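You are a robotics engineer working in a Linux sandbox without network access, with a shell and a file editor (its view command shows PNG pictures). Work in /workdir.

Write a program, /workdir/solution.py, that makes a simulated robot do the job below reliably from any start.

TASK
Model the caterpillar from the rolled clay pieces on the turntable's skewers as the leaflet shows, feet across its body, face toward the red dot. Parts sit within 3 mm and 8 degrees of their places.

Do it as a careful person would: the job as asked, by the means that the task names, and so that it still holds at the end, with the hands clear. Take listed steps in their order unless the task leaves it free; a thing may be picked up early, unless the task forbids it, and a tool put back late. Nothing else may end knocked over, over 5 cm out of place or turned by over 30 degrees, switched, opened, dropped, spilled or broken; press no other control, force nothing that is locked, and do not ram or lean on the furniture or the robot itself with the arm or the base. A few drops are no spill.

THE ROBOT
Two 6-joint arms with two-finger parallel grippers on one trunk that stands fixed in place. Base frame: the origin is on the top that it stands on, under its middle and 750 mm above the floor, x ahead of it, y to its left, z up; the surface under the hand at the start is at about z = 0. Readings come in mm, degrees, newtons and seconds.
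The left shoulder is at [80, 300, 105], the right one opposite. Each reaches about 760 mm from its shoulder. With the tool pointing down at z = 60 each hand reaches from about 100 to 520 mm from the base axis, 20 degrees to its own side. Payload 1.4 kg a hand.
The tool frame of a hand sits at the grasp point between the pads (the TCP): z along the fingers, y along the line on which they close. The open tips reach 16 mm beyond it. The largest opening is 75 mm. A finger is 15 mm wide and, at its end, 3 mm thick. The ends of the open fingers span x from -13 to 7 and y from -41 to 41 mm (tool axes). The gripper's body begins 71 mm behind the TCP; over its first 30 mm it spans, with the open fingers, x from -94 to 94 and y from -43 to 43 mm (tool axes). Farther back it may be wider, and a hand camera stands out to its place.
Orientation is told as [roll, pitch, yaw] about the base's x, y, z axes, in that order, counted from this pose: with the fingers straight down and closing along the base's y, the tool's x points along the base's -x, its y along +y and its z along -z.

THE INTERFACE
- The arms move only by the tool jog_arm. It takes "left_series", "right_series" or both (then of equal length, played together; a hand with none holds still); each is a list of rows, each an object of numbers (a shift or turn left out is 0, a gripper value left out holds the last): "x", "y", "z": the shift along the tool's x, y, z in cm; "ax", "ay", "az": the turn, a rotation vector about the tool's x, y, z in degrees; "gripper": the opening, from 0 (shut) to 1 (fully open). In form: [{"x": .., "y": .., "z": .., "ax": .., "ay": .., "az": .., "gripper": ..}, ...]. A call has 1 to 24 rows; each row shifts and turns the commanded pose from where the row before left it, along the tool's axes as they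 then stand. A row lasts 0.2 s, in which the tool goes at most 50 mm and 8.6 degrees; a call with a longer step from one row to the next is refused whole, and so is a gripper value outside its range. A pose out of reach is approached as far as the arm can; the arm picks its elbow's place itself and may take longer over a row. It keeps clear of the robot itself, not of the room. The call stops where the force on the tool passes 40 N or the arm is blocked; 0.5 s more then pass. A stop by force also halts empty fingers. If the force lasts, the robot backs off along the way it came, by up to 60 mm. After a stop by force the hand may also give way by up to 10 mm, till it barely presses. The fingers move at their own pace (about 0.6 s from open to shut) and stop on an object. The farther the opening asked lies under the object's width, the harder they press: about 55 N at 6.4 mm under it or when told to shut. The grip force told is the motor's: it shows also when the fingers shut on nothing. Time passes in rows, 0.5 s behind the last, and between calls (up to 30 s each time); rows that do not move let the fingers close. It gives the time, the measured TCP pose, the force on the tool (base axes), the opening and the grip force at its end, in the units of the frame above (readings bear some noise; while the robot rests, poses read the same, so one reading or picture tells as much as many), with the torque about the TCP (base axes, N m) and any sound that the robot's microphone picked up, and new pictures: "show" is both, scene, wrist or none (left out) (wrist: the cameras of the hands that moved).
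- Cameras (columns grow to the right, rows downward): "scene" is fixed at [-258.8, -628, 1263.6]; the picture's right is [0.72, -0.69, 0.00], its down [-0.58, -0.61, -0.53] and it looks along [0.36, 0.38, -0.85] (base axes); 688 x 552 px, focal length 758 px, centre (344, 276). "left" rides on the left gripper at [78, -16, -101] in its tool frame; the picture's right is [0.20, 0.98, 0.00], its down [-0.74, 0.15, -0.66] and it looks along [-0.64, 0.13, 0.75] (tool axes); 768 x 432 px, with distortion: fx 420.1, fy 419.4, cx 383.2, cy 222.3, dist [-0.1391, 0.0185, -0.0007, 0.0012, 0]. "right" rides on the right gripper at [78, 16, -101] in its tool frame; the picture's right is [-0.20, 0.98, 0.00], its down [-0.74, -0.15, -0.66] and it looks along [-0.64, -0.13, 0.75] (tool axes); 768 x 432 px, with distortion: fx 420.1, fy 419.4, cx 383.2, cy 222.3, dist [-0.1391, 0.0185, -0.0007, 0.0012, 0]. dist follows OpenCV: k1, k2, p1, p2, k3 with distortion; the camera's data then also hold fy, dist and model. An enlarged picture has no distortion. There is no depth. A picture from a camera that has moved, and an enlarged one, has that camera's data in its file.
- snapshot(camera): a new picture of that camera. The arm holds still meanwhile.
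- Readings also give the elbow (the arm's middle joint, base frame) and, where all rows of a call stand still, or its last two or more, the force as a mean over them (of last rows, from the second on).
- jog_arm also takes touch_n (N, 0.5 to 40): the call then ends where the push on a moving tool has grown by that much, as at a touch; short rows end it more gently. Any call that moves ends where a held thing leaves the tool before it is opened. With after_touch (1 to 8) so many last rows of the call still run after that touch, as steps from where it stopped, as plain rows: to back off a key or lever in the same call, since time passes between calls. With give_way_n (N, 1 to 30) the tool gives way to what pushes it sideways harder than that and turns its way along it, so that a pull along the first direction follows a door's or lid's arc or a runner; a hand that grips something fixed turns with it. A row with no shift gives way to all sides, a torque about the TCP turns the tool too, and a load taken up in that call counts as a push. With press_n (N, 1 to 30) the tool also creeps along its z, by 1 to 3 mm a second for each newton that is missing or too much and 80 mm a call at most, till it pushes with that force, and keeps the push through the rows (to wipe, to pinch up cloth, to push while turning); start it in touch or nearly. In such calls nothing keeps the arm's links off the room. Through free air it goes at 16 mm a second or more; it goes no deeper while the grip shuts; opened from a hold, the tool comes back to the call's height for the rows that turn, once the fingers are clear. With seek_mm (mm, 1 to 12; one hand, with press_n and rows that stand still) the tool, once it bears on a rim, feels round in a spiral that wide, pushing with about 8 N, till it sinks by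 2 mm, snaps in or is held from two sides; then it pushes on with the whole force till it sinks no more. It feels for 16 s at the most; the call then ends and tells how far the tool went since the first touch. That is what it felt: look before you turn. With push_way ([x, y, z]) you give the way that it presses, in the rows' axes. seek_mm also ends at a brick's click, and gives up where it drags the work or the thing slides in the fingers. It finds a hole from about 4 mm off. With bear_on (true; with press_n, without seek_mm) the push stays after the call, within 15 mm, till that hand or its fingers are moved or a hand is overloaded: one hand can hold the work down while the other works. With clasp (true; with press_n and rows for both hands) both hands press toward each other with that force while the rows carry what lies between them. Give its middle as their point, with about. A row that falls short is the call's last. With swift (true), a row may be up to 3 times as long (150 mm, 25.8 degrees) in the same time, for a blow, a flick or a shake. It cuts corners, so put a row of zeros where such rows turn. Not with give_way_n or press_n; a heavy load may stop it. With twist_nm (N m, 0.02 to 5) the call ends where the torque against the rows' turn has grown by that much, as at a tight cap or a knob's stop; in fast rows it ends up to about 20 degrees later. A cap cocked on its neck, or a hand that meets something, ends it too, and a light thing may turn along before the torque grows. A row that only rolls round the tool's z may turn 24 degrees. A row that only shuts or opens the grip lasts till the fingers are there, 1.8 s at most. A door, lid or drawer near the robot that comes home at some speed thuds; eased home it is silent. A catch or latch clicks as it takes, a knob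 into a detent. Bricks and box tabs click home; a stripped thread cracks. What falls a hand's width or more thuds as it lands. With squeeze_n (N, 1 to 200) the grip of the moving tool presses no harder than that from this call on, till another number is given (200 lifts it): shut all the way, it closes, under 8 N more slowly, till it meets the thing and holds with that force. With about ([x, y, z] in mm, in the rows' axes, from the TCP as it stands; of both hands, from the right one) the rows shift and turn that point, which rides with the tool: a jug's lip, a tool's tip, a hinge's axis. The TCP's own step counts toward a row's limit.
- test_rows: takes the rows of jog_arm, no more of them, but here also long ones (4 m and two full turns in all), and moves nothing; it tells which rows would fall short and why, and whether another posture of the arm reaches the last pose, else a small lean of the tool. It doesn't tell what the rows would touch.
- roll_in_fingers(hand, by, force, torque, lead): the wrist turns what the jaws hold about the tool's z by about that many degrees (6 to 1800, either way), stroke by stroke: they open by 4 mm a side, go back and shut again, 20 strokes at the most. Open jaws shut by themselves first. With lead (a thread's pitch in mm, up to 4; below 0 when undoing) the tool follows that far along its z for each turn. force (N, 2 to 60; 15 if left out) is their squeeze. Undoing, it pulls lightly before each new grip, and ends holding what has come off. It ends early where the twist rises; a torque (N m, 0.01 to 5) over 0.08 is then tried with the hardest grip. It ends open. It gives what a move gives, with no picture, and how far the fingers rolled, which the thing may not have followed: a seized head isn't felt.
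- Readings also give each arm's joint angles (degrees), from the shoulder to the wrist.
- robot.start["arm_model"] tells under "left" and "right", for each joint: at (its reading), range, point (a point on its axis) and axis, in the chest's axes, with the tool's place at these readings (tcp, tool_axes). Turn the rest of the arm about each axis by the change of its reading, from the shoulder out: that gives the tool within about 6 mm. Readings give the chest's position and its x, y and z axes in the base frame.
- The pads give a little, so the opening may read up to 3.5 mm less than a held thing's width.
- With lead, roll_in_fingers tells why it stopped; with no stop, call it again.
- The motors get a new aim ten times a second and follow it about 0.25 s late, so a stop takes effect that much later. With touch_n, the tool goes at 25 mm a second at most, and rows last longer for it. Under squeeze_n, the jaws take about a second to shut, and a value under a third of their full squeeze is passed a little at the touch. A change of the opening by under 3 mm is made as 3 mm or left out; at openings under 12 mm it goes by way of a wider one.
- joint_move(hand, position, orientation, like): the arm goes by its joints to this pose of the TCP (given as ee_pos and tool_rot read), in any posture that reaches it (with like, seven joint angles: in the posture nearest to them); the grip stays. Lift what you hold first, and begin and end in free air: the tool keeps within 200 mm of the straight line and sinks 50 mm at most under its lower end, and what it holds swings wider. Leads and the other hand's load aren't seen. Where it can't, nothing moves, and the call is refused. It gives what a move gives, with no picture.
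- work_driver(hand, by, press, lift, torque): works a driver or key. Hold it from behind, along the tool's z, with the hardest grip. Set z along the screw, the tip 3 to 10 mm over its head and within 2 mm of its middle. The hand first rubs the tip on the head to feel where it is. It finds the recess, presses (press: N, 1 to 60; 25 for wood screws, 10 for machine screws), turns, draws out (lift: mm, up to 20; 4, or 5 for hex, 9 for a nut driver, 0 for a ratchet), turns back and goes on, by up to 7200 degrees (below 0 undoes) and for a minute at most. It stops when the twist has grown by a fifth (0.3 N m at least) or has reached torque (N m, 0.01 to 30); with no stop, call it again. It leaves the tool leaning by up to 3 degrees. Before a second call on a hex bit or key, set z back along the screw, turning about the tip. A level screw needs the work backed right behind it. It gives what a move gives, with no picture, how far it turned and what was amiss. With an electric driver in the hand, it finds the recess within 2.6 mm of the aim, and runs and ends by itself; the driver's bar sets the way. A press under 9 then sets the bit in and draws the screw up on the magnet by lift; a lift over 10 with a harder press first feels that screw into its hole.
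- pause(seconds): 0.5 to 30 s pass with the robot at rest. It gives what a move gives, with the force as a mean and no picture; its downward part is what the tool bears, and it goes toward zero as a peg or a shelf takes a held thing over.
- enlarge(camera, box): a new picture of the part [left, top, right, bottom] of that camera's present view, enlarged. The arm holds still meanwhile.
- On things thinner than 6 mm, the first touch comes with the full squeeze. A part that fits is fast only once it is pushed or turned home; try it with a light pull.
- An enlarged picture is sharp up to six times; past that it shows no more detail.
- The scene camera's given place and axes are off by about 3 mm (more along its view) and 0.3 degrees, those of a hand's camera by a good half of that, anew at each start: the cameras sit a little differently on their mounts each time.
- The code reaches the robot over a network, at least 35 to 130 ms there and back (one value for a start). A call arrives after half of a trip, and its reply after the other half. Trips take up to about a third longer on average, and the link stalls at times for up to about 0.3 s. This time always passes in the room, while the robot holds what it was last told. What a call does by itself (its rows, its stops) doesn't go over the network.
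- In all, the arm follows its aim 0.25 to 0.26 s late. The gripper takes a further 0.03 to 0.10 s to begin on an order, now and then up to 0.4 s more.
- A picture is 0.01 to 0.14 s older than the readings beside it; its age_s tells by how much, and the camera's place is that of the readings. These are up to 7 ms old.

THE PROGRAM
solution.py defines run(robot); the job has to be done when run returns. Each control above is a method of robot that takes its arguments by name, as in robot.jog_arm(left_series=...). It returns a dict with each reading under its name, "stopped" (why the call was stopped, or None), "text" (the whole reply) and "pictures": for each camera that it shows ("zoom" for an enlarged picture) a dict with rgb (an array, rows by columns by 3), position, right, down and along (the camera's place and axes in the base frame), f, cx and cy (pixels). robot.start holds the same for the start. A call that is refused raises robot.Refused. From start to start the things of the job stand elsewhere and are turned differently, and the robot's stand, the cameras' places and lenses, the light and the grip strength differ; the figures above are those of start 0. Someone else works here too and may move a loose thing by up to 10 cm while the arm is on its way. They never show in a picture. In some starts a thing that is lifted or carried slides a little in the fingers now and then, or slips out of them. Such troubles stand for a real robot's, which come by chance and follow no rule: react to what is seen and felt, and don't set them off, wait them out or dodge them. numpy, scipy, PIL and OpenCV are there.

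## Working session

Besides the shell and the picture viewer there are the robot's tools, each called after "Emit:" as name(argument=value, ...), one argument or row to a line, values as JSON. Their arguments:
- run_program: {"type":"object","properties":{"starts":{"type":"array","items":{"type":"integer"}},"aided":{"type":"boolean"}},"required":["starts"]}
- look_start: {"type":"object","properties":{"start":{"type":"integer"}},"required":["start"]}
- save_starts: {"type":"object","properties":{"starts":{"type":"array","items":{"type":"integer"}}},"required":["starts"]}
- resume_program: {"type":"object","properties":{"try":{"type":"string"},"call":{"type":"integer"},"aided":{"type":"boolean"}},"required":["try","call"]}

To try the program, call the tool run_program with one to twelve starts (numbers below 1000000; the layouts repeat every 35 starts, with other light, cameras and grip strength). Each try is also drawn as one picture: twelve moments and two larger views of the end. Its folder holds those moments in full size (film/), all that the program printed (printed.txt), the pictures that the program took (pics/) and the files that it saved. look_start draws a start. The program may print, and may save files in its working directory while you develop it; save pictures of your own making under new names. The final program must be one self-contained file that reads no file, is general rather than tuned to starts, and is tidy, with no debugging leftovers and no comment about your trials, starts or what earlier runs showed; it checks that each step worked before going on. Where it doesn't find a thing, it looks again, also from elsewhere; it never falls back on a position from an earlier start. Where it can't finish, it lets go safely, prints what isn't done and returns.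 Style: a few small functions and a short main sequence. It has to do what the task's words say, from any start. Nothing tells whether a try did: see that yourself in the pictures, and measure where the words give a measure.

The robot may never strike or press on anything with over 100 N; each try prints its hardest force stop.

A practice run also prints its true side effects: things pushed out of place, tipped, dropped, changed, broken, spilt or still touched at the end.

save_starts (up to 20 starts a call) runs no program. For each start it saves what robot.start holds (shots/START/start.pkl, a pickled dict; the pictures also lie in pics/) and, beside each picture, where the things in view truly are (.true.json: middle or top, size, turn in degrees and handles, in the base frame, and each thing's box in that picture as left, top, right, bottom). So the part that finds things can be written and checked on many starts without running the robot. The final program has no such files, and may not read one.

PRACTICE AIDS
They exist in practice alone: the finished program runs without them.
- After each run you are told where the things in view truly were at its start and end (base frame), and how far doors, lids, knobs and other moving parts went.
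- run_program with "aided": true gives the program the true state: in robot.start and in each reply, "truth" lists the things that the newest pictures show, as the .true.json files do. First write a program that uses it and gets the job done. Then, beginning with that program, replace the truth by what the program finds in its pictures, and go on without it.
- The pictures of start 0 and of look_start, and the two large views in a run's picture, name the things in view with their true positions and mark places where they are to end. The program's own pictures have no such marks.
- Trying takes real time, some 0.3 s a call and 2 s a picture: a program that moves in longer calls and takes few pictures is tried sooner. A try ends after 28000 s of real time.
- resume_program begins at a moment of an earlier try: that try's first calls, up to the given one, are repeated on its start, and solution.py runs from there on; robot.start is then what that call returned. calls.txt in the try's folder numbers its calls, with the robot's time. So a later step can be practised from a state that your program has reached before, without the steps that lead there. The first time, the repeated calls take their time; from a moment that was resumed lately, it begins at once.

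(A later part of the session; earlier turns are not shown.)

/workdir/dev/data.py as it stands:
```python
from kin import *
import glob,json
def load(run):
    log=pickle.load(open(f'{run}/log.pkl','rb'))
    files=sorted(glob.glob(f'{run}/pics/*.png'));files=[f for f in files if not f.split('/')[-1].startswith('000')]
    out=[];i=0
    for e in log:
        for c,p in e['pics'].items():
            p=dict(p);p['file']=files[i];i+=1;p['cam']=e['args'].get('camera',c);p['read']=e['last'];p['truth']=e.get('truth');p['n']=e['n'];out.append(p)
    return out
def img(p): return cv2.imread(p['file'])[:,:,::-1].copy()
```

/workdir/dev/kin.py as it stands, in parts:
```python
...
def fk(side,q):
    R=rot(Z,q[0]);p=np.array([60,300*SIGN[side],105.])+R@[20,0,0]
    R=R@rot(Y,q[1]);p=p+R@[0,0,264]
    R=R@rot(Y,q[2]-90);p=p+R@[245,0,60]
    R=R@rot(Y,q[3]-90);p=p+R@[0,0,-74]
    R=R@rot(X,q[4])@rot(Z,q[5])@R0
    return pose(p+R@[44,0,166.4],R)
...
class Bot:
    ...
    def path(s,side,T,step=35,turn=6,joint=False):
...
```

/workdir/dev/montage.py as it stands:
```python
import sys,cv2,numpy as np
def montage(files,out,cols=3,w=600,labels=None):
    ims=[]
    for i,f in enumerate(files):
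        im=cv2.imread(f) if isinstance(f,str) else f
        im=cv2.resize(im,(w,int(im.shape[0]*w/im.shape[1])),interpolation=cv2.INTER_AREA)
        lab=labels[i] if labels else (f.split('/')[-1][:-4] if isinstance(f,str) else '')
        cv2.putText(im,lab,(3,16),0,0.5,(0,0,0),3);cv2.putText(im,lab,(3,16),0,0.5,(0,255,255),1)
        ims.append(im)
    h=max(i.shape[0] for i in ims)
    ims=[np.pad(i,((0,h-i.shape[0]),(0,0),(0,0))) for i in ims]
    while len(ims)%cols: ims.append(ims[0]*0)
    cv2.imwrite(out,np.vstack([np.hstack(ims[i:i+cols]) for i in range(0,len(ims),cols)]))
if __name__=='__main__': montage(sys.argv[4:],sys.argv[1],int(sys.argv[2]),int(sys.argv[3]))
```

View /workdir/start0/pics/000_scene.png

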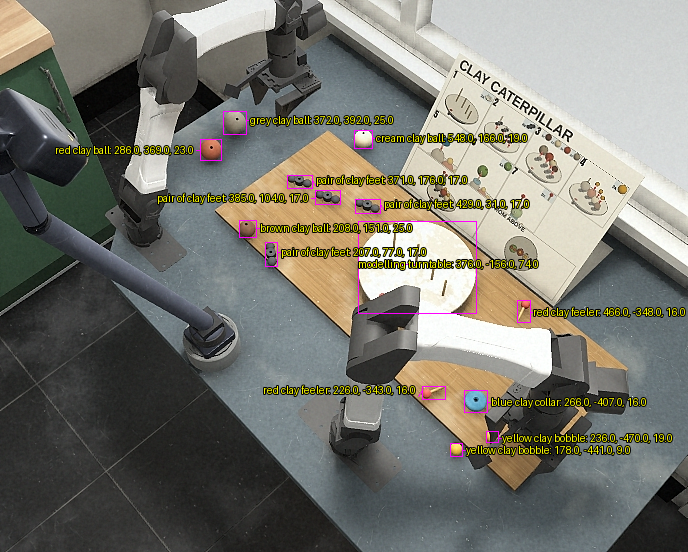

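```bash
cd /workdir; ls runs; ls runs/006_start0 runs/006_start3 2>/dev/null | head -60; ls viz; cat shots/7/pics/*scene*.true.json | head -c 3000; ls shots/7 shots/7/pics
```

```text
002_start1
004_start0
005_start0
006_start18
006_start19
006_start3
007_start24
008_start19
008_start22
008_start25
009_start12
010_start12
runs/006_start3:
calls.txt
close_blue_clay_collar_0.png
close_grey_clay_ball_32.png
close_pair_of_clay_feet_22.png
close_red_clay_feeler_81.png
close_yellow_clay_bobble_0.png
film
film.png
log.pkl
pics
printed.txt
solution.py
m.png
m2.png
starts0.png
starts1.png
starts2.png
{"time_s": 0.0, "things": [{"name": "modelling turntable", "centre": [376.0, -56.0, 74.0], "size": [224.0, 224.0, 128.0], "yaw": -90.0, "tilt": 0, "foot_top_z": [10.0, 138.0], "box": [289, 233, 408, 313]}, {"name": "pair of clay feet", "centre": [319.0, 293.0, 17.0], "size": [20.0, 53.0, 13.0], "yaw": -43.0, "tilt": 0, "foot_top_z": [10.0, 23.0], "box": [197, 385, 230, 399]}, {"name": "grey clay ball", "centre": [237.0, 245.0, 34.0], "size": [50.0, 50.0, 48.0], "yaw": -65.0, "tilt": 0, "foot_top_z": [10.0, 58.0], "box": [251, 389, 262, 414]}, {"name": "pair of clay feet", "centre": [421.0, 298.0, 17.0], "size": [20.0, 53.0, 13.0], "yaw": 122.0, "tilt": 0, "foot_top_z": [10.0, 23.0], "box": [162, 353, 192, 367]}, {"name": "red clay ball", "centre": [294.0, 161.0, 32.0], "size": [46.0, 46.0, 44.0], "yaw": 175.0, "tilt": 0, "foot_top_z": [10.0, 54.0], "box": [287, 341, 299, 364]}, {"name": "yellow clay bobble", "centre": [182.0, -217.0, 9.0], "size": [21.0, 21.0, 18.0], "yaw": 141.0, "tilt": 0, "foot_top_z": [0.0, 18.0], "box": [475, 293, 487, 304]}, {"name": "pair of clay feet", "centre": [199.0, 135.0, 17.0], "size": [20.0, 53.0, 13.0], "yaw": -7.0, "tilt": 0, "foot_top_z": [10.0, 23.0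], "box": [320, 375, 349, 395]}, {"name": "cream clay ball", "centre": [553.0, 257.0, 19.0], "size": [40.0, 40.0, 37.0], "yaw": 76.0, "tilt": 0, "foot_top_z": [0.0, 37.0], "box": [149, 301, 168, 320]}, {"name": "yellow clay bobble", "centre": [377.0, -354.0, 19.0], "size": [21.0, 21.0, 18.0], "yaw": 121.0, "tilt": 0, "foot_top_z": [10.0, 28.0], "box": [448, 216, 458, 225]}, {"name": "pair of clay feet", "centre": [255.0, 335.0, 17.0], "size": [20.0, 53.0, 13.0], "yaw": 31.0, "tilt": 0, "foot_top_z": [10.0, 23.0], "box": [204, 415, 225, 444]}, {"name": "brown clay ball", "centre": [463.0, 172.0, 25.0], "size": [34.0, 34.0, 31.0], "yaw": 176.0, "tilt": 0, "foot_top_z": [10.0, 41.0]}, {"name": "yellow clay bobble", "centre": [300.0, -476.0, 9.0], "size": [21.0, 21.0, 18.0], "yaw": 90.0, "tilt": 0, "foot_top_z": [0.0, 18.0], "box": [512, 213, 522, 222]}, {"name": "blue clay collar", "centre": [299.0, -398.0, 16.0], "size": [40.0, 40.0, 11.0], "yaw": -1.0, "tilt": 0, "foot_top_z": [10.0, 21.0], "box": [485, 223, 504, 236]}, {"name": "green clay head", "centre": [435.0, -310.0, 35.0], "size": [51.0, 49.0, 50.0], "yaw": -73.0, "tilt": 0, "foot_top_z": [10.0, 60.0], "box": [406, 198, 432, 223]}, {"name": "red clay feeler", "centre": [254.0, -270.0, 16.0], "size": [17.0, 16.0, 46.0], "yaw": -142.0, "tilt": 81, "foot_top_z": [4.0, 27.0], "box": [467, 256, 475, 275]}, {"name": "red clay feeler", "centre": [186.0, -169.0, 6.0], "size": [17.0, 16.0, 46.0], "yaw": -9.0, "tilt": 81, "foot_top_z": [-9.0, 21.0], "box": [452, 302, 474, 316]}]}shots/7:
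pics
start.pkl

shots/7/pics:
000_left.json
000_left.png
000_left.true.json
000_right.json
000_right.png
000_right.true.json
000_scene.json
000_scene.png
000_scene.true.json
```

```bash
cd /workdir; ls runs/006_*/close_*; python3 dev/montage.py viz/m.png 4 480 runs/006_*/close_*; ls runs/008_start22/pics | head -5; ls runs/005_start0 runs/007_start24 runs/005_start0/pics runs/007_start24/pics
```

```text
runs/006_start18/close_blue_clay_collar_0.png
runs/006_start18/close_brown_clay_ball_180.png
runs/006_start18/close_cream_clay_ball_0.png
runs/006_start18/close_green_clay_head_0.png
runs/006_start18/close_grey_clay_ball_0.png
runs/006_start18/close_pair_of_clay_feet_42.png
runs/006_start18/close_red_clay_feeler_81.png
runs/006_start18/close_yellow_clay_bobble_0.png
runs/006_start19/close_blue_clay_collar_0.png
runs/006_start19/close_brown_clay_ball_0.png
runs/006_start19/close_cream_clay_ball_0.png
runs/006_start19/close_green_clay_head_0.png
runs/006_start19/close_pair_of_clay_feet_23.png
runs/006_start19/close_red_clay_ball_0.png
runs/006_start19/close_red_clay_feeler_81.png
runs/006_start19/close_yellow_clay_bobble_0.png
runs/006_start19/close_yellow_clay_bobble_180.png
runs/006_start3/close_blue_clay_collar_0.png
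runs/006_start3/close_grey_clay_ball_32.png
runs/006_start3/close_pair_of_clay_feet_22.png
runs/006_start3/close_red_clay_feeler_81.png
runs/006_start3/close_yellow_clay_bobble_0.png
000_left.json
000_left.png
000_right.json
000_right.png
000_scene.json
runs/005_start0:
calls.txt
film
film.png
pics
printed.txt
solution.py

runs/005_start0/pics:
000_left.json
000_left.png
000_right.json
000_right.png
000_scene.json
000_scene.png
116_left.json
116_left.png
117_zoom.json
117_zoom.png
118_zoom.json
118_zoom.png

runs/007_start24:
calls.txt
film
film.png
grip0.pkl
grip1.pkl
grip2.pkl
grip3.pkl
leaf0.pkl
leaf1.pkl
leaf2.pkl
leaf3.pkl
log.pkl
pics
printed.txt
solution.py
tt.pkl

runs/007_start24/pics:
000_left.json
000_left.png
000_right.json
000_right.png
000_scene.json
000_scene.png
004_zoom.json
004_zoom.png
006_right.json
006_right.png
009_zoom.json
009_zoom.png
010_right.json
010_right.png
014_zoom.json
014_zoom.png
015_right.json
015_right.png
018_zoom.json
018_zoom.png
019_right.json
019_right.png
023_right.json
023_right.png
024_zoom.json
024_zoom.png
026_right.json
026_right.png
027_zoom.json
027_zoom.png
029_right.json
029_right.png
030_zoom.json
030_zoom.png
033_right.json
033_right.png
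034_zoom.json
034_zoom.png
036_zoom.json
036_zoom.png
```

View /workdir/viz/m.png

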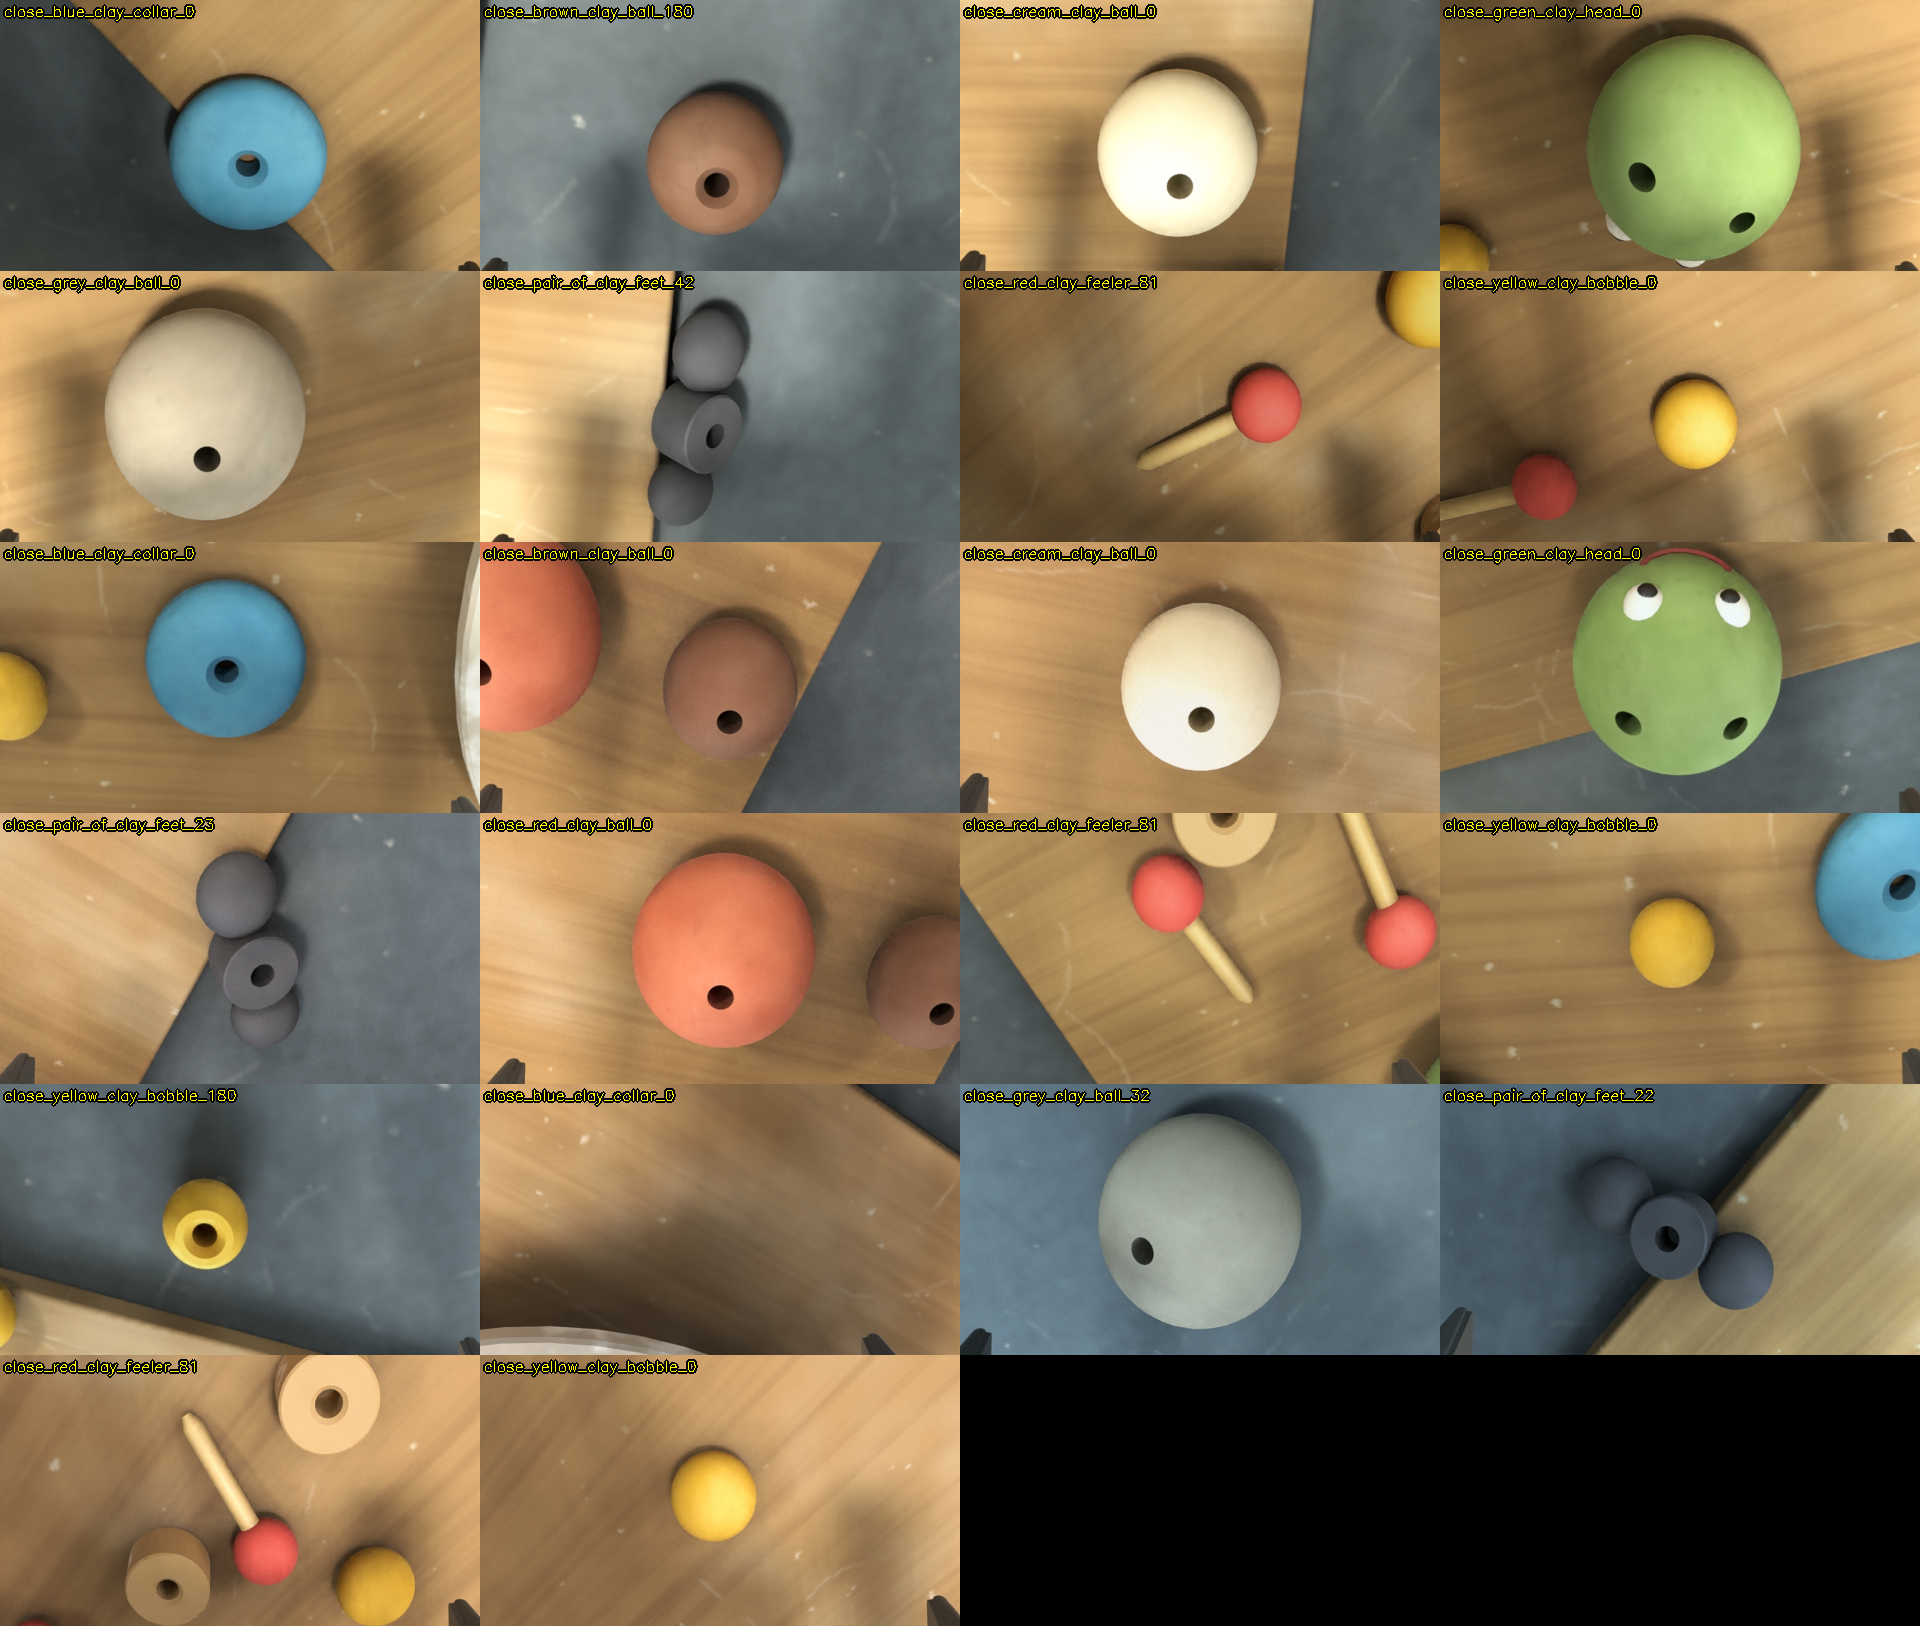

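```bash
cd /workdir; ls runs/008_start22/pics/*.png | sed -n '4,30p' | tr '\n' ' '; python3 dev/montage.py viz/m.png 2 768 $(ls runs/008_start22/pics/*.png | sed -n '5p;15p') runs/007_start24/pics/004_zoom.png runs/007_start24/pics/009_zoom.png runs/007_start24/pics/014_zoom.png runs/007_start24/pics/018_zoom.png; cat /tmp/e.py; cat runs/010_start12/solution.py | tail -30
```

```text
runs/008_start22/pics/003_zoom.png runs/008_start22/pics/006_left.png runs/008_start22/pics/008_left.png runs/008_start22/pics/011_left.png runs/008_start22/pics/013_left.png runs/008_start22/pics/016_left.png runs/008_start22/pics/018_left.png runs/008_start22/pics/021_left.png runs/008_start22/pics/023_left.png runs/008_start22/pics/025_left.png runs/008_start22/pics/028_left.png runs/008_start22/pics/030_left.png runs/008_start22/pics/032_left.png runs/008_start22/pics/035_left.png runs/008_start22/pics/037_left.png runs/008_start22/pics/039_left.png runs/008_start22/pics/041_left.png runs/008_start22/pics/043_left.png runs/008_start22/pics/045_left.png runs/008_start22/pics/047_left.png runs/008_start22/pics/050_left.png runs/008_start22/pics/052_left.png runs/008_start22/pics/054_left.png runs/008_start22/pics/057_left.png runs/008_start22/pics/059_left.png runs/008_start22/pics/061_left.png runs/008_start22/pics/064_left.png import sys,json;sys.path.insert(0,'/workdir/dev')
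from data import *
from vis import *
g=np.array([-57.1,-3.9,90.9,-7.7,5.9,65.8,36.75,1.9,59.6,74.2,-8.1,53.5,2.3,-91,7.7,0.])
def table(g):
    return [Solid(lathe([(110,0)],360),Z,150),Solid(lathe([(g[14],0.2)],at=(g[15]*0,g[13],0)),Z,20)]+[Solid(lathe([(g[12],0),(g[12],h-3),(1,h)],24,(x,y,0)),samples=70) for x,y,h in g[:12].reshape(4,3)]
V=[]
for run,c in (('008_start22',[376,44]),('008_start25',[375,-41]),('008_start19',[371,-15])):
    for p in load('runs/'+run)[1:]:
        pic=Pic(p,img(p));pic.blockers=[(f,read(p['read'],p['cam'])) for f in fingers(75)]
        T=slide(pic,table(g),pose([*c,48],rot(Z,-90)),45)
        T,q=fit(pic,table(g),T,[20,20,20,.1,.1,.1])
        V.append([run,p,T])
for it in range(8):
    A=np.eye(16)*1e-3;bb=np.zeros(16);S=table(g);qs=[];rs=[]
    for v in V:
        p=v[1];pic=Pic(p,img(p));pic.blockers=[(f,read(p['read'],p['cam'])) for f in fingers(75)]
        o={};v[2],q=fit(pic,S,v[2],[20,20,20,.1,.1,.1],(6,5,5),out=o);qs.append(q)
        P,N,I,r,w=o['P'],o['N'],o['I'],o['r'],o['w']
        M=inv(pic.T)@v[2];Q=apply(M,P);xy=Q[:,:2]/Q[:,2:]
        a=(np.c_[N,-(N*xy).sum(1)]*pic.f[0]/Q[:,2:])@M[:3,:3];J=np.c_[a,np.cross(P,a)]
        G=np.zeros((len(P),16))
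        for k in range(4):
            m=I==k+2;x,y,h=g[3*k:3*k+3]
            G[m,3*k]=a[m,0];G[m,3*k+1]=a[m,1];G[m,3*k+2]=a[m,2]*(P[m,2]>h-3.1)
            G[m,12]=(a[m,0]*(P[m,0]-x)+a[m,1]*(P[m,1]-y))/g[12]
        m=I==1;G[m,13]=a[m,1];G[m,14]=(a[m,0]*P[m,0]+a[m,1]*(P[m,1]-g[13]))/g[14]
        w=w*(q>0.7);H=J.T@(J*w[:,None])+np.eye(6)*1e-6;B=J.T@(G*w[:,None])
        A+=G.T@(G*w[:,None])-B.T@np.linalg.solve(H,B);bb+=G.T@(w*r)-B.T@np.linalg.solve(H,J.T@(w*r))
        rs.append(np.median(abs(r)))
        v[3:]=[q,np.linalg.inv(H)]
    g=g+np.linalg.solve(A,bb);print(g,np.mean(qs),np.min(qs),np.median(rs))
pickle.dump(V,open('/tmp/V.pkl','wb'))
    def things(s,name): return [t for t in s.truth if name in t['name']]
def run(robot):
    b=Bot(robot)
    c=robot.start['pictures']['scene']
    b.move('left',fk('left',[40,0,100,80,0,0]),joint=True)
    P=np.array([370,-330,130.])
    v=P-c['position'];v/=np.linalg.norm(v)
    for k,(axis,g) in enumerate(((1,0),(0,0.3))):
        best=None
        for sg in (1,-1):
          for a in range(0,360,5):
            w=sg*v;u=np.cross(w,Z);u/=np.linalg.norm(u);z=rot(w,a)@u
            R=np.array([np.cross(w,z),w,z]).T if axis==1 else np.array([w,np.cross(z,w),z]).T
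            q=ik('right',pose(P,R))
            if ok(q,4) and z[2]<-0.5 and (best is None or z[2]<best[2,2]): best=R
        if best is None: print('none',k);continue
        T=pose(P,best);print(ik('right',T))
        b.move('right',T,joint=True,grip=g,fix=1)
        z=b.zoom('scene',proj(c,P-best[:,2]*15)[0],114)
        z2=b.zoom('scene',proj(c,P-best[:,2]*90)[0],330)
        pickle.dump((z,z2,b.T('right')),open(f'grip{k}.pkl','wb'))
    b.move('right',pose([330,-330,200],rot(Y,-25)@R0),joint=True,grip=1)
    for g in (1,.6,.25,0):
        b.grip('right',g);print(b.r['right_gripper_width'])
        p=b.snap('right')
        z=b.zoom('right',[385,170],340)
        pickle.dump((z,p,b.T('right'),b.r['right_gripper_width']),open(f'fing{int(g*100)}.pkl','wb'))
    b.move('right',fk('right',[-60,0,100,80,0,0]),joint=True)
    b.snap('scene')
    b.save()
```

View /workdir/viz/m.png

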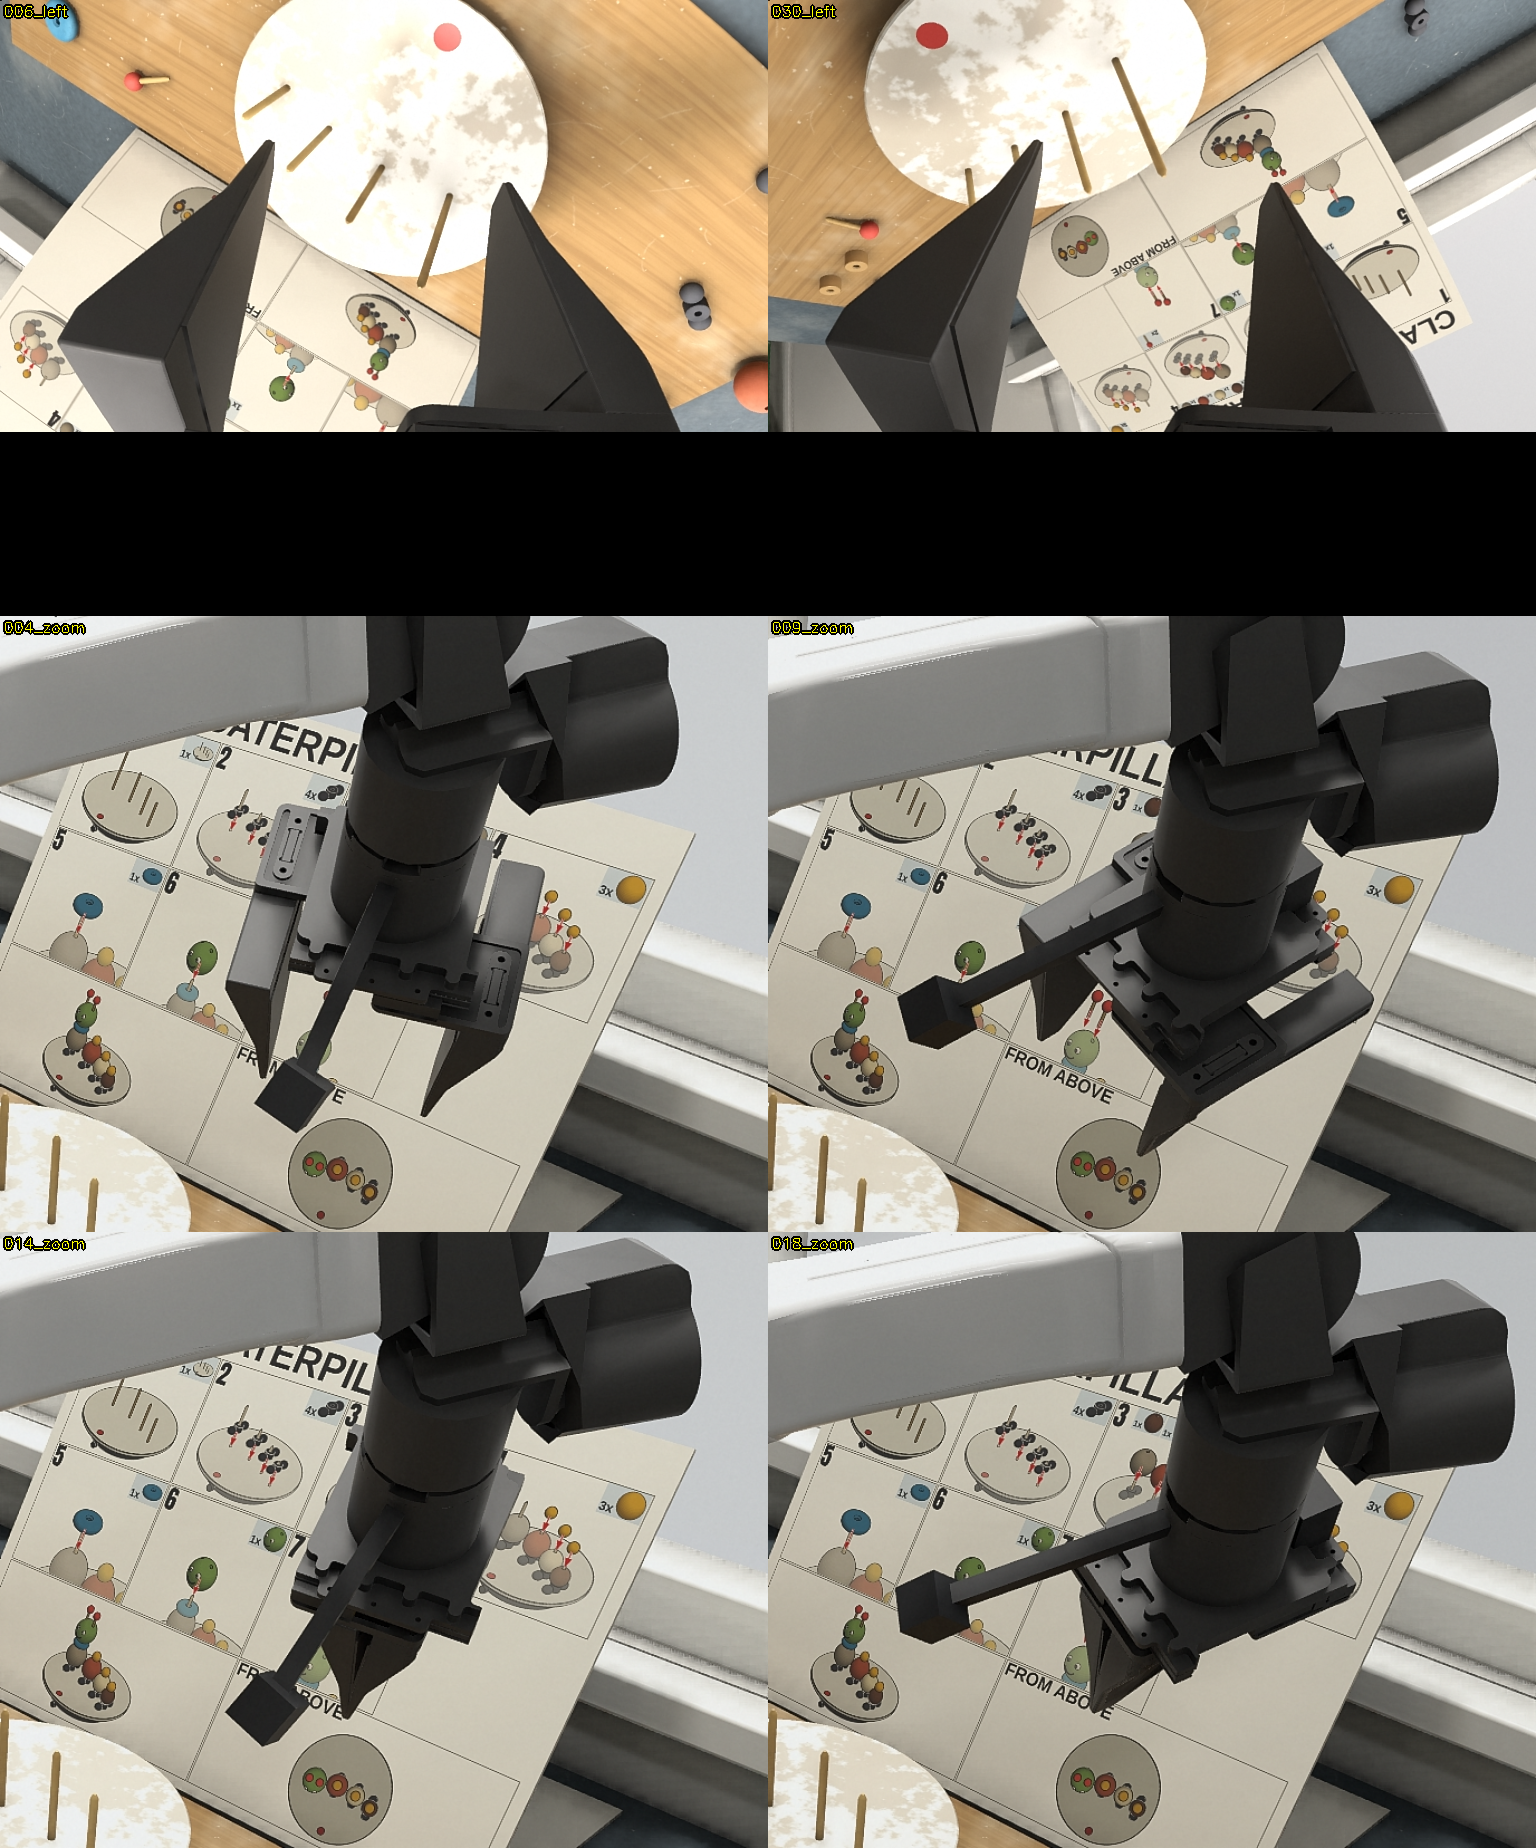

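```bash
cd /workdir; cat > /tmp/l.py <<'E'
import json,glob,numpy as np
for s in range(35):
    th={}
    for f in glob.glob(f'shots/{s}/pics/*.true.json'):
        for t in json.load(open(f))['things']: th[(t['name'],tuple(t['centre']))]=t
    L=sorted(th.values(),key=lambda t:t['name'])
    sh={'modelling turntable':'TT','pair of clay feet':'F','grey clay ball':'gr','red clay ball':'rd','cream clay ball':'cr','brown clay ball':'br','yellow clay bobble':'bo','blue clay collar':'co','green clay head':'he','red clay feeler':'fe'}
    print(s,' '.join(f"{sh.get(t['name'],t['name'])}{t['centre'][0]:.0f},{t['centre'][1]:.0f}"+(f"/{t['tilt']}" if t['tilt'] not in(0,81) else '') for t in L if t['name'] in sh))
E
python3 /tmp/l.py
```

```text
0 co266,-407 br208,151 cr548,166 he321,-477 gr372,392/32 TT376,-156 F429,31 F385,104 F371,176 F207,77 rd286,369/34 fe466,-348 fe226,-343 bo441,-490 bo178,-441 bo236,-470
1 co177,-441/34 br132,120/150 cr276,372/37 he262,-523 gr375,184 TT365,-152 F199,211 F232,143 F200,9 F371,255/22 rd481,183 fe207,-529 fe405,-516 bo191,-336 bo437,-427 bo389,-354
2 co316,-243 br331,385/85 cr371,120 he293,-483 gr156,133 TT326,-106 F117,39 F281,396 F319,196 rd414,205 fe274,-361 fe201,-306 bo112,-196/180 bo399,-449 bo152,-408
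3 co197,-167 br507,5 cr65,-48 he120,-514/136 gr306,284/32 TT376,-256 F360,48 F204,140 F190,39/22 F283,-58 rd481,107 fe387,-564 fe381,-642 bo319,-471 bo431,-558 bo313,-606
4 co300,-436 br371,292 cr383,183 he431,-289 gr480,333 TT372,-39 F199,208 F309,122 F220,354 rd355,351 fe185,-142/1 fe242,-306 bo164,-318/180 bo287,-280 bo227,-405
5 co363,-269 br434,188 cr321,209 he424,-481 gr201,239 TT376,-56 F285,267 F489,287 F202,340 F411,277 rd66,153/34 fe245,-382 fe480,-271 bo379,-358 bo198,3 bo404,-220
6 co311,-434 br305,381 cr207,326 he205,-353 gr344,222 TT376,-56 F247,226 F499,211 F181,39/18 F500,303 rd432,310 fe422,-350 fe251,-330 bo481,-261 bo426,-387 bo208,-272
7 co299,-398 br463,172 cr553,257 he435,-310 gr237,245 TT376,-56 F319,293 F421,298 F199,135 F255,335 rd294,161 fe254,-270 fe186,-169 bo182,-217 bo377,-354 bo300,-476
8 co448,-256 br464,262 cr311,368/106 he433,-337 gr206,365 TT368,-64 F313,222 F412,345/45 F303,150 F193,57 rd446,127 fe401,-402 fe257,-435 bo200,-327 bo316,-250
9 co398,-440 br296,143 cr333,314 he209,-350 gr461,226 TT347,-51 F196,119 F602,205 F264,338 F347,216 rd436,310 fe476,-367 fe494,-300 bo325,-352 bo366,-274 bo327,-291
10 co483,-370 br237,220 cr488,251 he218,-459 gr418,253 TT376,-106 F320,205 F215,366 F318,264 fe223,-139 fe297,-416 bo340,-527 bo337,-361 bo200,-398
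11 co162,-246 br421,139 he208,-334 gr368,482/32 TT376,-56 F153,139 F304,352/19 F259,194 F254,252 rd576,240/106 fe333,-449/77 fe307,-241 bo181,-168 bo451,-329 bo214,-239
12 co372,-118 br323,427 cr487,413 he464,-246 gr559,311 TT367,58 F193,150 F92,141 F324,346 F307,258 rd397,331 fe347,-346/63 fe219,-242 bo333,-261 bo320,-158 bo264,-327
13 co267,-198 br437,149 cr333,371 he228,-308 gr445,250 TT376,-56 F263,247 F155,390 F204,155 rd201,308 fe317,-341 fe435,-401 bo381,-443 bo203,-145 bo204,-228
14 co404,-566 br279,139 cr341,57 he436,-472 gr554,64 TT376,-256 F180,-45/90 F455,-26 F99,-71 F214,123 rd350,139 fe312,-426 fe452,-584 bo263,-593 bo362,-675 bo199,-467
15 co208,-93 br369,107 cr548,151 he224,-435 gr224,187 TT376,-156 F182,-50/16 F272,270 F188,107/44 rd420,228 fe319,-402 fe294,-378 bo372,-391 bo164,-394/163 bo439,-429
16 co295,-462 br546,167 cr233,290 he282,-316 gr337,154 TT376,-106 F435,111 F202,67 F301,263 F209,221 rd376,261 fe205,-307/78 bo228,-443 bo406,-529 bo222,-387
17 co197,-154 br205,397 cr291,308 he322,-211 gr202,247 TT376,44 F467,234 F510,280 F191,129/31 F358,317 rd428,409 fe525,-243 bo210,-327 bo295,-327 bo357,-348
18 co417,-509 br365,345/180 cr404,250 he439,-334 gr378,151 TT369,-117 F194,187 F243,290/42 F301,139 F462,262 rd528,167 fe320,-430 fe181,-478 bo324,-373 bo225,-376 bo461,-416
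19 co416,-172 br436,362 cr283,295 he480,-310 TT371,-15 F350,208 F357,394/23 F640,230 F188,401/16 rd439,306 fe405,-367 fe410,-324 bo427,-227 bo195,-289 bo157,-238/180
20 co331,-465 br461,191 cr198,229 he485,-463 gr395,122 TT376,-156 F297,118 F427,290 F323,184 F488,99 rd201,44 fe433,-386 fe183,-411 bo343,-342 bo329,-577 bo220,-514
21 co173,-199 br432,162 he386,-442 gr335,183 TT376,-56 F415,339 F198,330 F203,112 F405,221 rd349,383 fe477,-315 bo335,-212 bo402,-286
22 co448,-272 br131,240/180 cr430,269 he174,-59 gr474,409 TT376,44 F241,290 F350,329 F380,544 F568,335 rd367,441 fe454,-165 fe355,-176 bo201,-328 bo225,-273
23 co191,-224/34 br270,384 cr139,65/152 he204,-315 TT376,-56 F200,155 F409,196 F387,411 F301,293 rd541,237 fe215,-422 fe280,-251 bo348,-259 bo313,-417 bo487,-299
24 co191,-415/34 br405,139 cr431,-42 he329,-592 gr288,81 TT376,-256 F344,151/22 F455,131 F279,181 rd176,2 fe476,-543 fe188,-569/63 bo456,-423 bo304,-655 bo266,-470
25 co249,-381 br108,89/63 cr360,258 he174,-246 TT375,-41 F480,212 F204,-71 F220,348 F355,341 rd302,350 fe206,-396 fe327,-374 bo458,-234 bo288,-278 bo398,-222
26 co206,-195 br431,109 cr348,374 he251,-392 TT376,-156 F662,130 F198,53 F249,106 F168,171 rd402,208 fe196,-345/108 fe262,-311 bo305,-481 bo348,-382 bo437,-517
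27 co287,-264 br212,233 cr433,260 he267,-441 gr539,185 TT376,-56 F211,-95 F205,386 F428,337 F288,152 rd210,177 fe217,-422 fe401,-386 bo375,-485 bo295,-367 bo417,-253
28 co341,-269 br456,336 cr506,213 he493,-324 gr409,227 TT376,-56 F209,-21 F332,148 F348,342 F227,289 rd456,134 fe257,-437 fe398,-428 bo209,-345 bo443,-436 bo404,-224
29 co219,-235 br263,471 cr199,361 he485,-216 gr292,327 TT376,44 F387,436 F186,102/18 F454,308 F407,499 rd446,411 fe288,-323 fe421,-334 bo180,-117 bo292,-231 bo330,-309
30 co204,-400 br379,98 cr317,48 he384,-386 gr295,163 TT376,-156 F377,219 F509,198 F288,243 F103,-93 fe190,-471/63 fe465,-429 bo357,-525 bo293,-398 bo258,-314
31 co451,-268 br304,360 cr233,252 he156,-221 gr417,315 TT302,-7 F380,382 F147,196 F229,188 F297,268 rd292,436 fe243,-392/79 bo379,-281 bo252,-333 bo338,-425
32 co229,-313 br350,266 cr210,155 he451,-246 gr487,314 TT376,-56 F388,130 F245,107 F412,247 rd333,376 fe224,-416 fe280,-270 bo172,18 bo425,-473 bo488,-292
33 co368,-211 br380,164 cr509,264 he192,-295 gr327,342 TT370,-56 F179,335/90 F205,163 F227,335 F422,350/22 rd453,133 fe447,-292 fe431,-396 bo278,-265 bo297,-437 bo215,-434
34 co208,-560 br239,78 cr489,117 he209,-439 gr171,-86 TT376,-256 F347,43 F98,30 F326,108 F167,56 rd555,-9 fe485,-524 fe377,-628 bo391,-650 bo271,-590 bo332,-631
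```

```bash
mkdir -p /workdir/src; cd /workdir; cat > src/a_geo.py <<'E'
import cv2
import numpy as np
from scipy.spatial.transform import Rotation

# ---------------------------------------------------------------- geometry
# Lengths are mm and angles degrees; a pose is a 4 x 4 matrix, or a stack of them.

X, Y, Z = np.eye(3)


def norm(v):
    return np.linalg.norm(v, axis=-1)


def unit(v):
    return v / (norm(v)[..., None] + 1e-12)


def pose(place=(0, 0, 0), axes=np.eye(3)):
    T = np.zeros(np.broadcast_shapes(np.shape(place)[:-1], np.shape(axes)[:-2]) + (4, 4))
    T[..., :3, :3], T[..., :3, 3], T[..., 3, 3] = axes, place, 1
    return T


def twist(v):
    """The pose for a shift and a rotation vector, six numbers."""
    v = np.asarray(v, float)
    axes = Rotation.from_rotvec(np.radians(v[..., 3:]).reshape(-1, 3)).as_matrix()
    return pose(v[..., :3], axes.reshape(v.shape[:-1] + (3, 3)))


def untwist(T):
    turns = Rotation.from_matrix(T[..., :3, :3].reshape(-1, 3, 3)).as_rotvec(degrees=True)
    return np.concatenate([T[..., :3, 3], turns.reshape(T.shape[:-2] + (3,))], -1)


def turn(axis, angle):
    return twist(np.multiply.outer(angle, np.r_[0, 0, 0, axis]))


def inv(T):
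    axes = T[..., :3, :3].swapaxes(-1, -2)
    return pose(-(axes @ T[..., :3, 3:])[..., 0], axes)


def apply(T, points):
    points = np.asarray(points, float)
    moved = np.atleast_2d(points) @ T[..., :3, :3].swapaxes(-1, -2) + T[..., None, :3, 3]
    return moved[..., 0, :] if points.ndim == 1 else moved


def gap(A, B):
    """Distance and angle between two poses."""
    v = untwist(inv(A) @ B)
    return norm(v[..., :3]), norm(v[..., 3:])


# ---------------------------------------------------------------- kinematics

DOWN = turn(Y, 180)
TOOL = DOWN @ pose([44, 0, 166.4])
BASES = {'left': pose([60, 300, 105]), 'right': pose([60, -300, 105])}
LINKS = [((0, 0, 0), Z, 0), ((20, 0, 0), Y, 0), ((0, 0, 264), Y, 90),
         ((245, 0, 60), Y, 90), ((0, 0, -74), X, 0), ((0, 0, 0), Z, 0)]
LOWEST = np.array([-148, -88, 2, -88, -88, -118])
HIGHEST = np.array([148, 118, 175, 88, 88, 118])


def link_poses(base, q):
    poses = []
    for i, (offset, axis, zero) in enumerate(LINKS):
        base = base @ pose(offset) @ turn(axis, q[..., i] - zero)
        poses.append(base)
    return poses


def forward(base, q):
    return link_poses(base, q)[-1] @ TOOL


def backward(base, T):
    """The joint angles for tool poses; out of reach, the elbow lies beyond its limit."""
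    wrist = inv(base) @ T @ inv(TOOL)
    x, y, z = np.moveaxis(wrist[..., :3, 3], -1, 0)
    yaw = np.degrees(np.arctan2(y, x))
    wrist = turn(Z, -yaw) @ wrist
    side = -np.degrees(np.arcsin(np.clip(wrist[..., 1, 2], -1, 1)))
    pitch = np.arctan2(wrist[..., 0, 2], wrist[..., 2, 2])
    out, up = np.hypot(x, y) - 20 + 74 * np.sin(pitch), z + 74 * np.cos(pitch)
    bend = np.arccos(np.clip((out ** 2 + up ** 2 - 264 ** 2 - 252.24 ** 2) / (2 * 264 * 252.24), -1, 1))
    shoulder = np.degrees(np.arctan2(out, up) - np.arctan2(252.24 * np.sin(bend), 264 + 252.24 * np.cos(bend)))
    elbow = np.where(bend > 0.2, np.degrees(bend) + 13.76, -90)
    wrist = turn(X, -side) @ turn(Y, -np.degrees(pitch)) @ wrist
    roll = np.degrees(np.arctan2(wrist[..., 1, 0], wrist[..., 0, 0]))
    return np.stack([yaw, shoulder, elbow, np.degrees(pitch) + 180 - shoulder - elbow, side, roll], -1)


def joint_room(q):
    return np.minimum(q - LOWEST, HIGHEST - q).min(-1)


def gravity_torques(q):
    links = link_poses(pose(), q)
    masses = [(1, 1.3, (0, 0, 132)), (2, 1.0, (122, 0, 30)), (4, 0.45, (0, 0, 0)), (5, 1.0, (0, 0, -50))]
    return np.stack([
        sum((np.cross(apply(links[k], at) - links[j][..., :3, 3], -9.81e-3 * kg * Z)
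             * (links[j][..., :3, :3] @ LINKS[j][1])).sum(-1) for k, kg, at in masses if k >= j)
        for j in range(6)], -1)
E
cat > /tmp/t.py <<'E'
import sys;sys.path[:0]=['/workdir/dev','/workdir/src']
import kin,time
from a_geo import *
np.set_printoptions(precision=2,suppress=True,linewidth=200)
q=np.array([20,30,80,50,20,40.])
print(abs(forward(BASES['left'],q)-kin.fk('left',q)).max(), backward(BASES['left'],forward(BASES['left'],q)),gravity_torques(q))
Q=np.random.uniform(LOWEST,HIGHEST,(3000,6));t=time.time();T=forward(BASES['left'],Q);print(time.time()-t);t=time.time();B=backward(BASES['left'],T);print(time.time()-t,np.mean(abs(B-Q).max(1)<0.1))
t=time.time()
for i in range(100): forward(BASES['left'],q)
print(time.time()-t)
import scipy;print(scipy.__version__,np.__version__,cv2.__version__,sys.version)
E
python3 /tmp/t.py; python3 /tmp/f.py 2>&1 | grep -A1 '^  1'
```

```text
5.684341886080802e-14 [20. 30. 80. 50. 20. 40.] [ 0.    9.32  5.31  0.52 -0.16  0.  ]
0.004812955856323242
0.0028142929077148438 0.6923333333333334
0.013195276260375977
1.16.1 2.3.5 4.12.0 3.13.15 (main, Aug  5 2026, 12:25:43) [GCC 15.3.0]
  1 sd [0.35 0.67 0.24 0.09 0.05 0.15] off [-0.83  1.07 -1.09  0.47  2.13  0.42] base [ 0.72 -0.12 -0.03  0.09 -0.71 -0.09] 
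       flex [ 0.   -0.02  0.09  0.1   0.51  5.39] mount [-1.48 -1.5   2.42  0.02 -0.02  0.18] scale 1.33 lash [0. 0. 0. 0. 0. 0.]
--
  1 sd [0.43 0.59 0.25 0.06 0.05 0.14] off [-0.84  0.12  0.31  2.23  0.54  1.64] base [ 6.61  0.08  0.2  -0.25 -0.04  0.3 ] 
       flex [ 0.   -0.   -0.03  0.41  0.06  5.18] mount [ 0.14  1.84  1.36 -0.   -0.09 -0.76] scale 1.08 lash [0. 0. 0. 0. 0. 0.]
--
  1 sd [0.56 0.63 0.22 0.07 0.08 0.14] off [-0.47  0.3   0.25 -0.83  0.09 -1.87] base [ 0.39  1.38  0.17  0.14 -0.8  -0.02] 
       flex [ 0.    0.01 -0.02  0.37  0.97 11.3 ] mount [-1.73  1.07 -0.1   0.09  0.15  0.26] scale 1.24 lash [0. 0. 0. 0. 0. 0.]
--
  1 sd [0.41 0.65 0.32 0.07 0.07 0.16] off [-0.63  0.33 -0.27  0.65  1.38  0.14] base [ 4.1  -1.65 -0.35 -0.11 -0.8   0.19] 
       flex [-0.    0.02  0.09  0.12  0.51  8.13] mount [ 0.47  0.34 -0.67  0.13 -0.11 -0.1 ] scale 2.07 lash [0. 0. 0. 0. 0. 0.]
--
  1 sd [0.62 0.6  0.29 0.07 0.09 0.18] off [ 0.44  0.46 -0.63  1.53 -1.06  0.17] base [ 6.51  4.25  0.18  0.21 -0.83 -0.19] 
       flex [ 0.    0.01  0.16  0.19  1.04 12.66] mount [-2.38  0.25  2.15 -0.08 -0.09 -0.09] scale 1.15 lash [0. 0. 0. 0. 0. 0.]
--
  1 sd [0.78 0.89 0.37 0.13 0.13 0.22] off [ 1.3   0.12 -0.1  -1.96  0.31 -1.53] base [-0.51  0.22 -0.49  0.41 -0.92 -1.  ] 
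       flex [ 0.    0.05 -0.04 -0.1   0.62  0.03] mount [ 0.38 -0.01  0.1  -0.12 -0.22  1.54] scale 0.54 lash [0. 0. 0. 0. 0. 0.]
```

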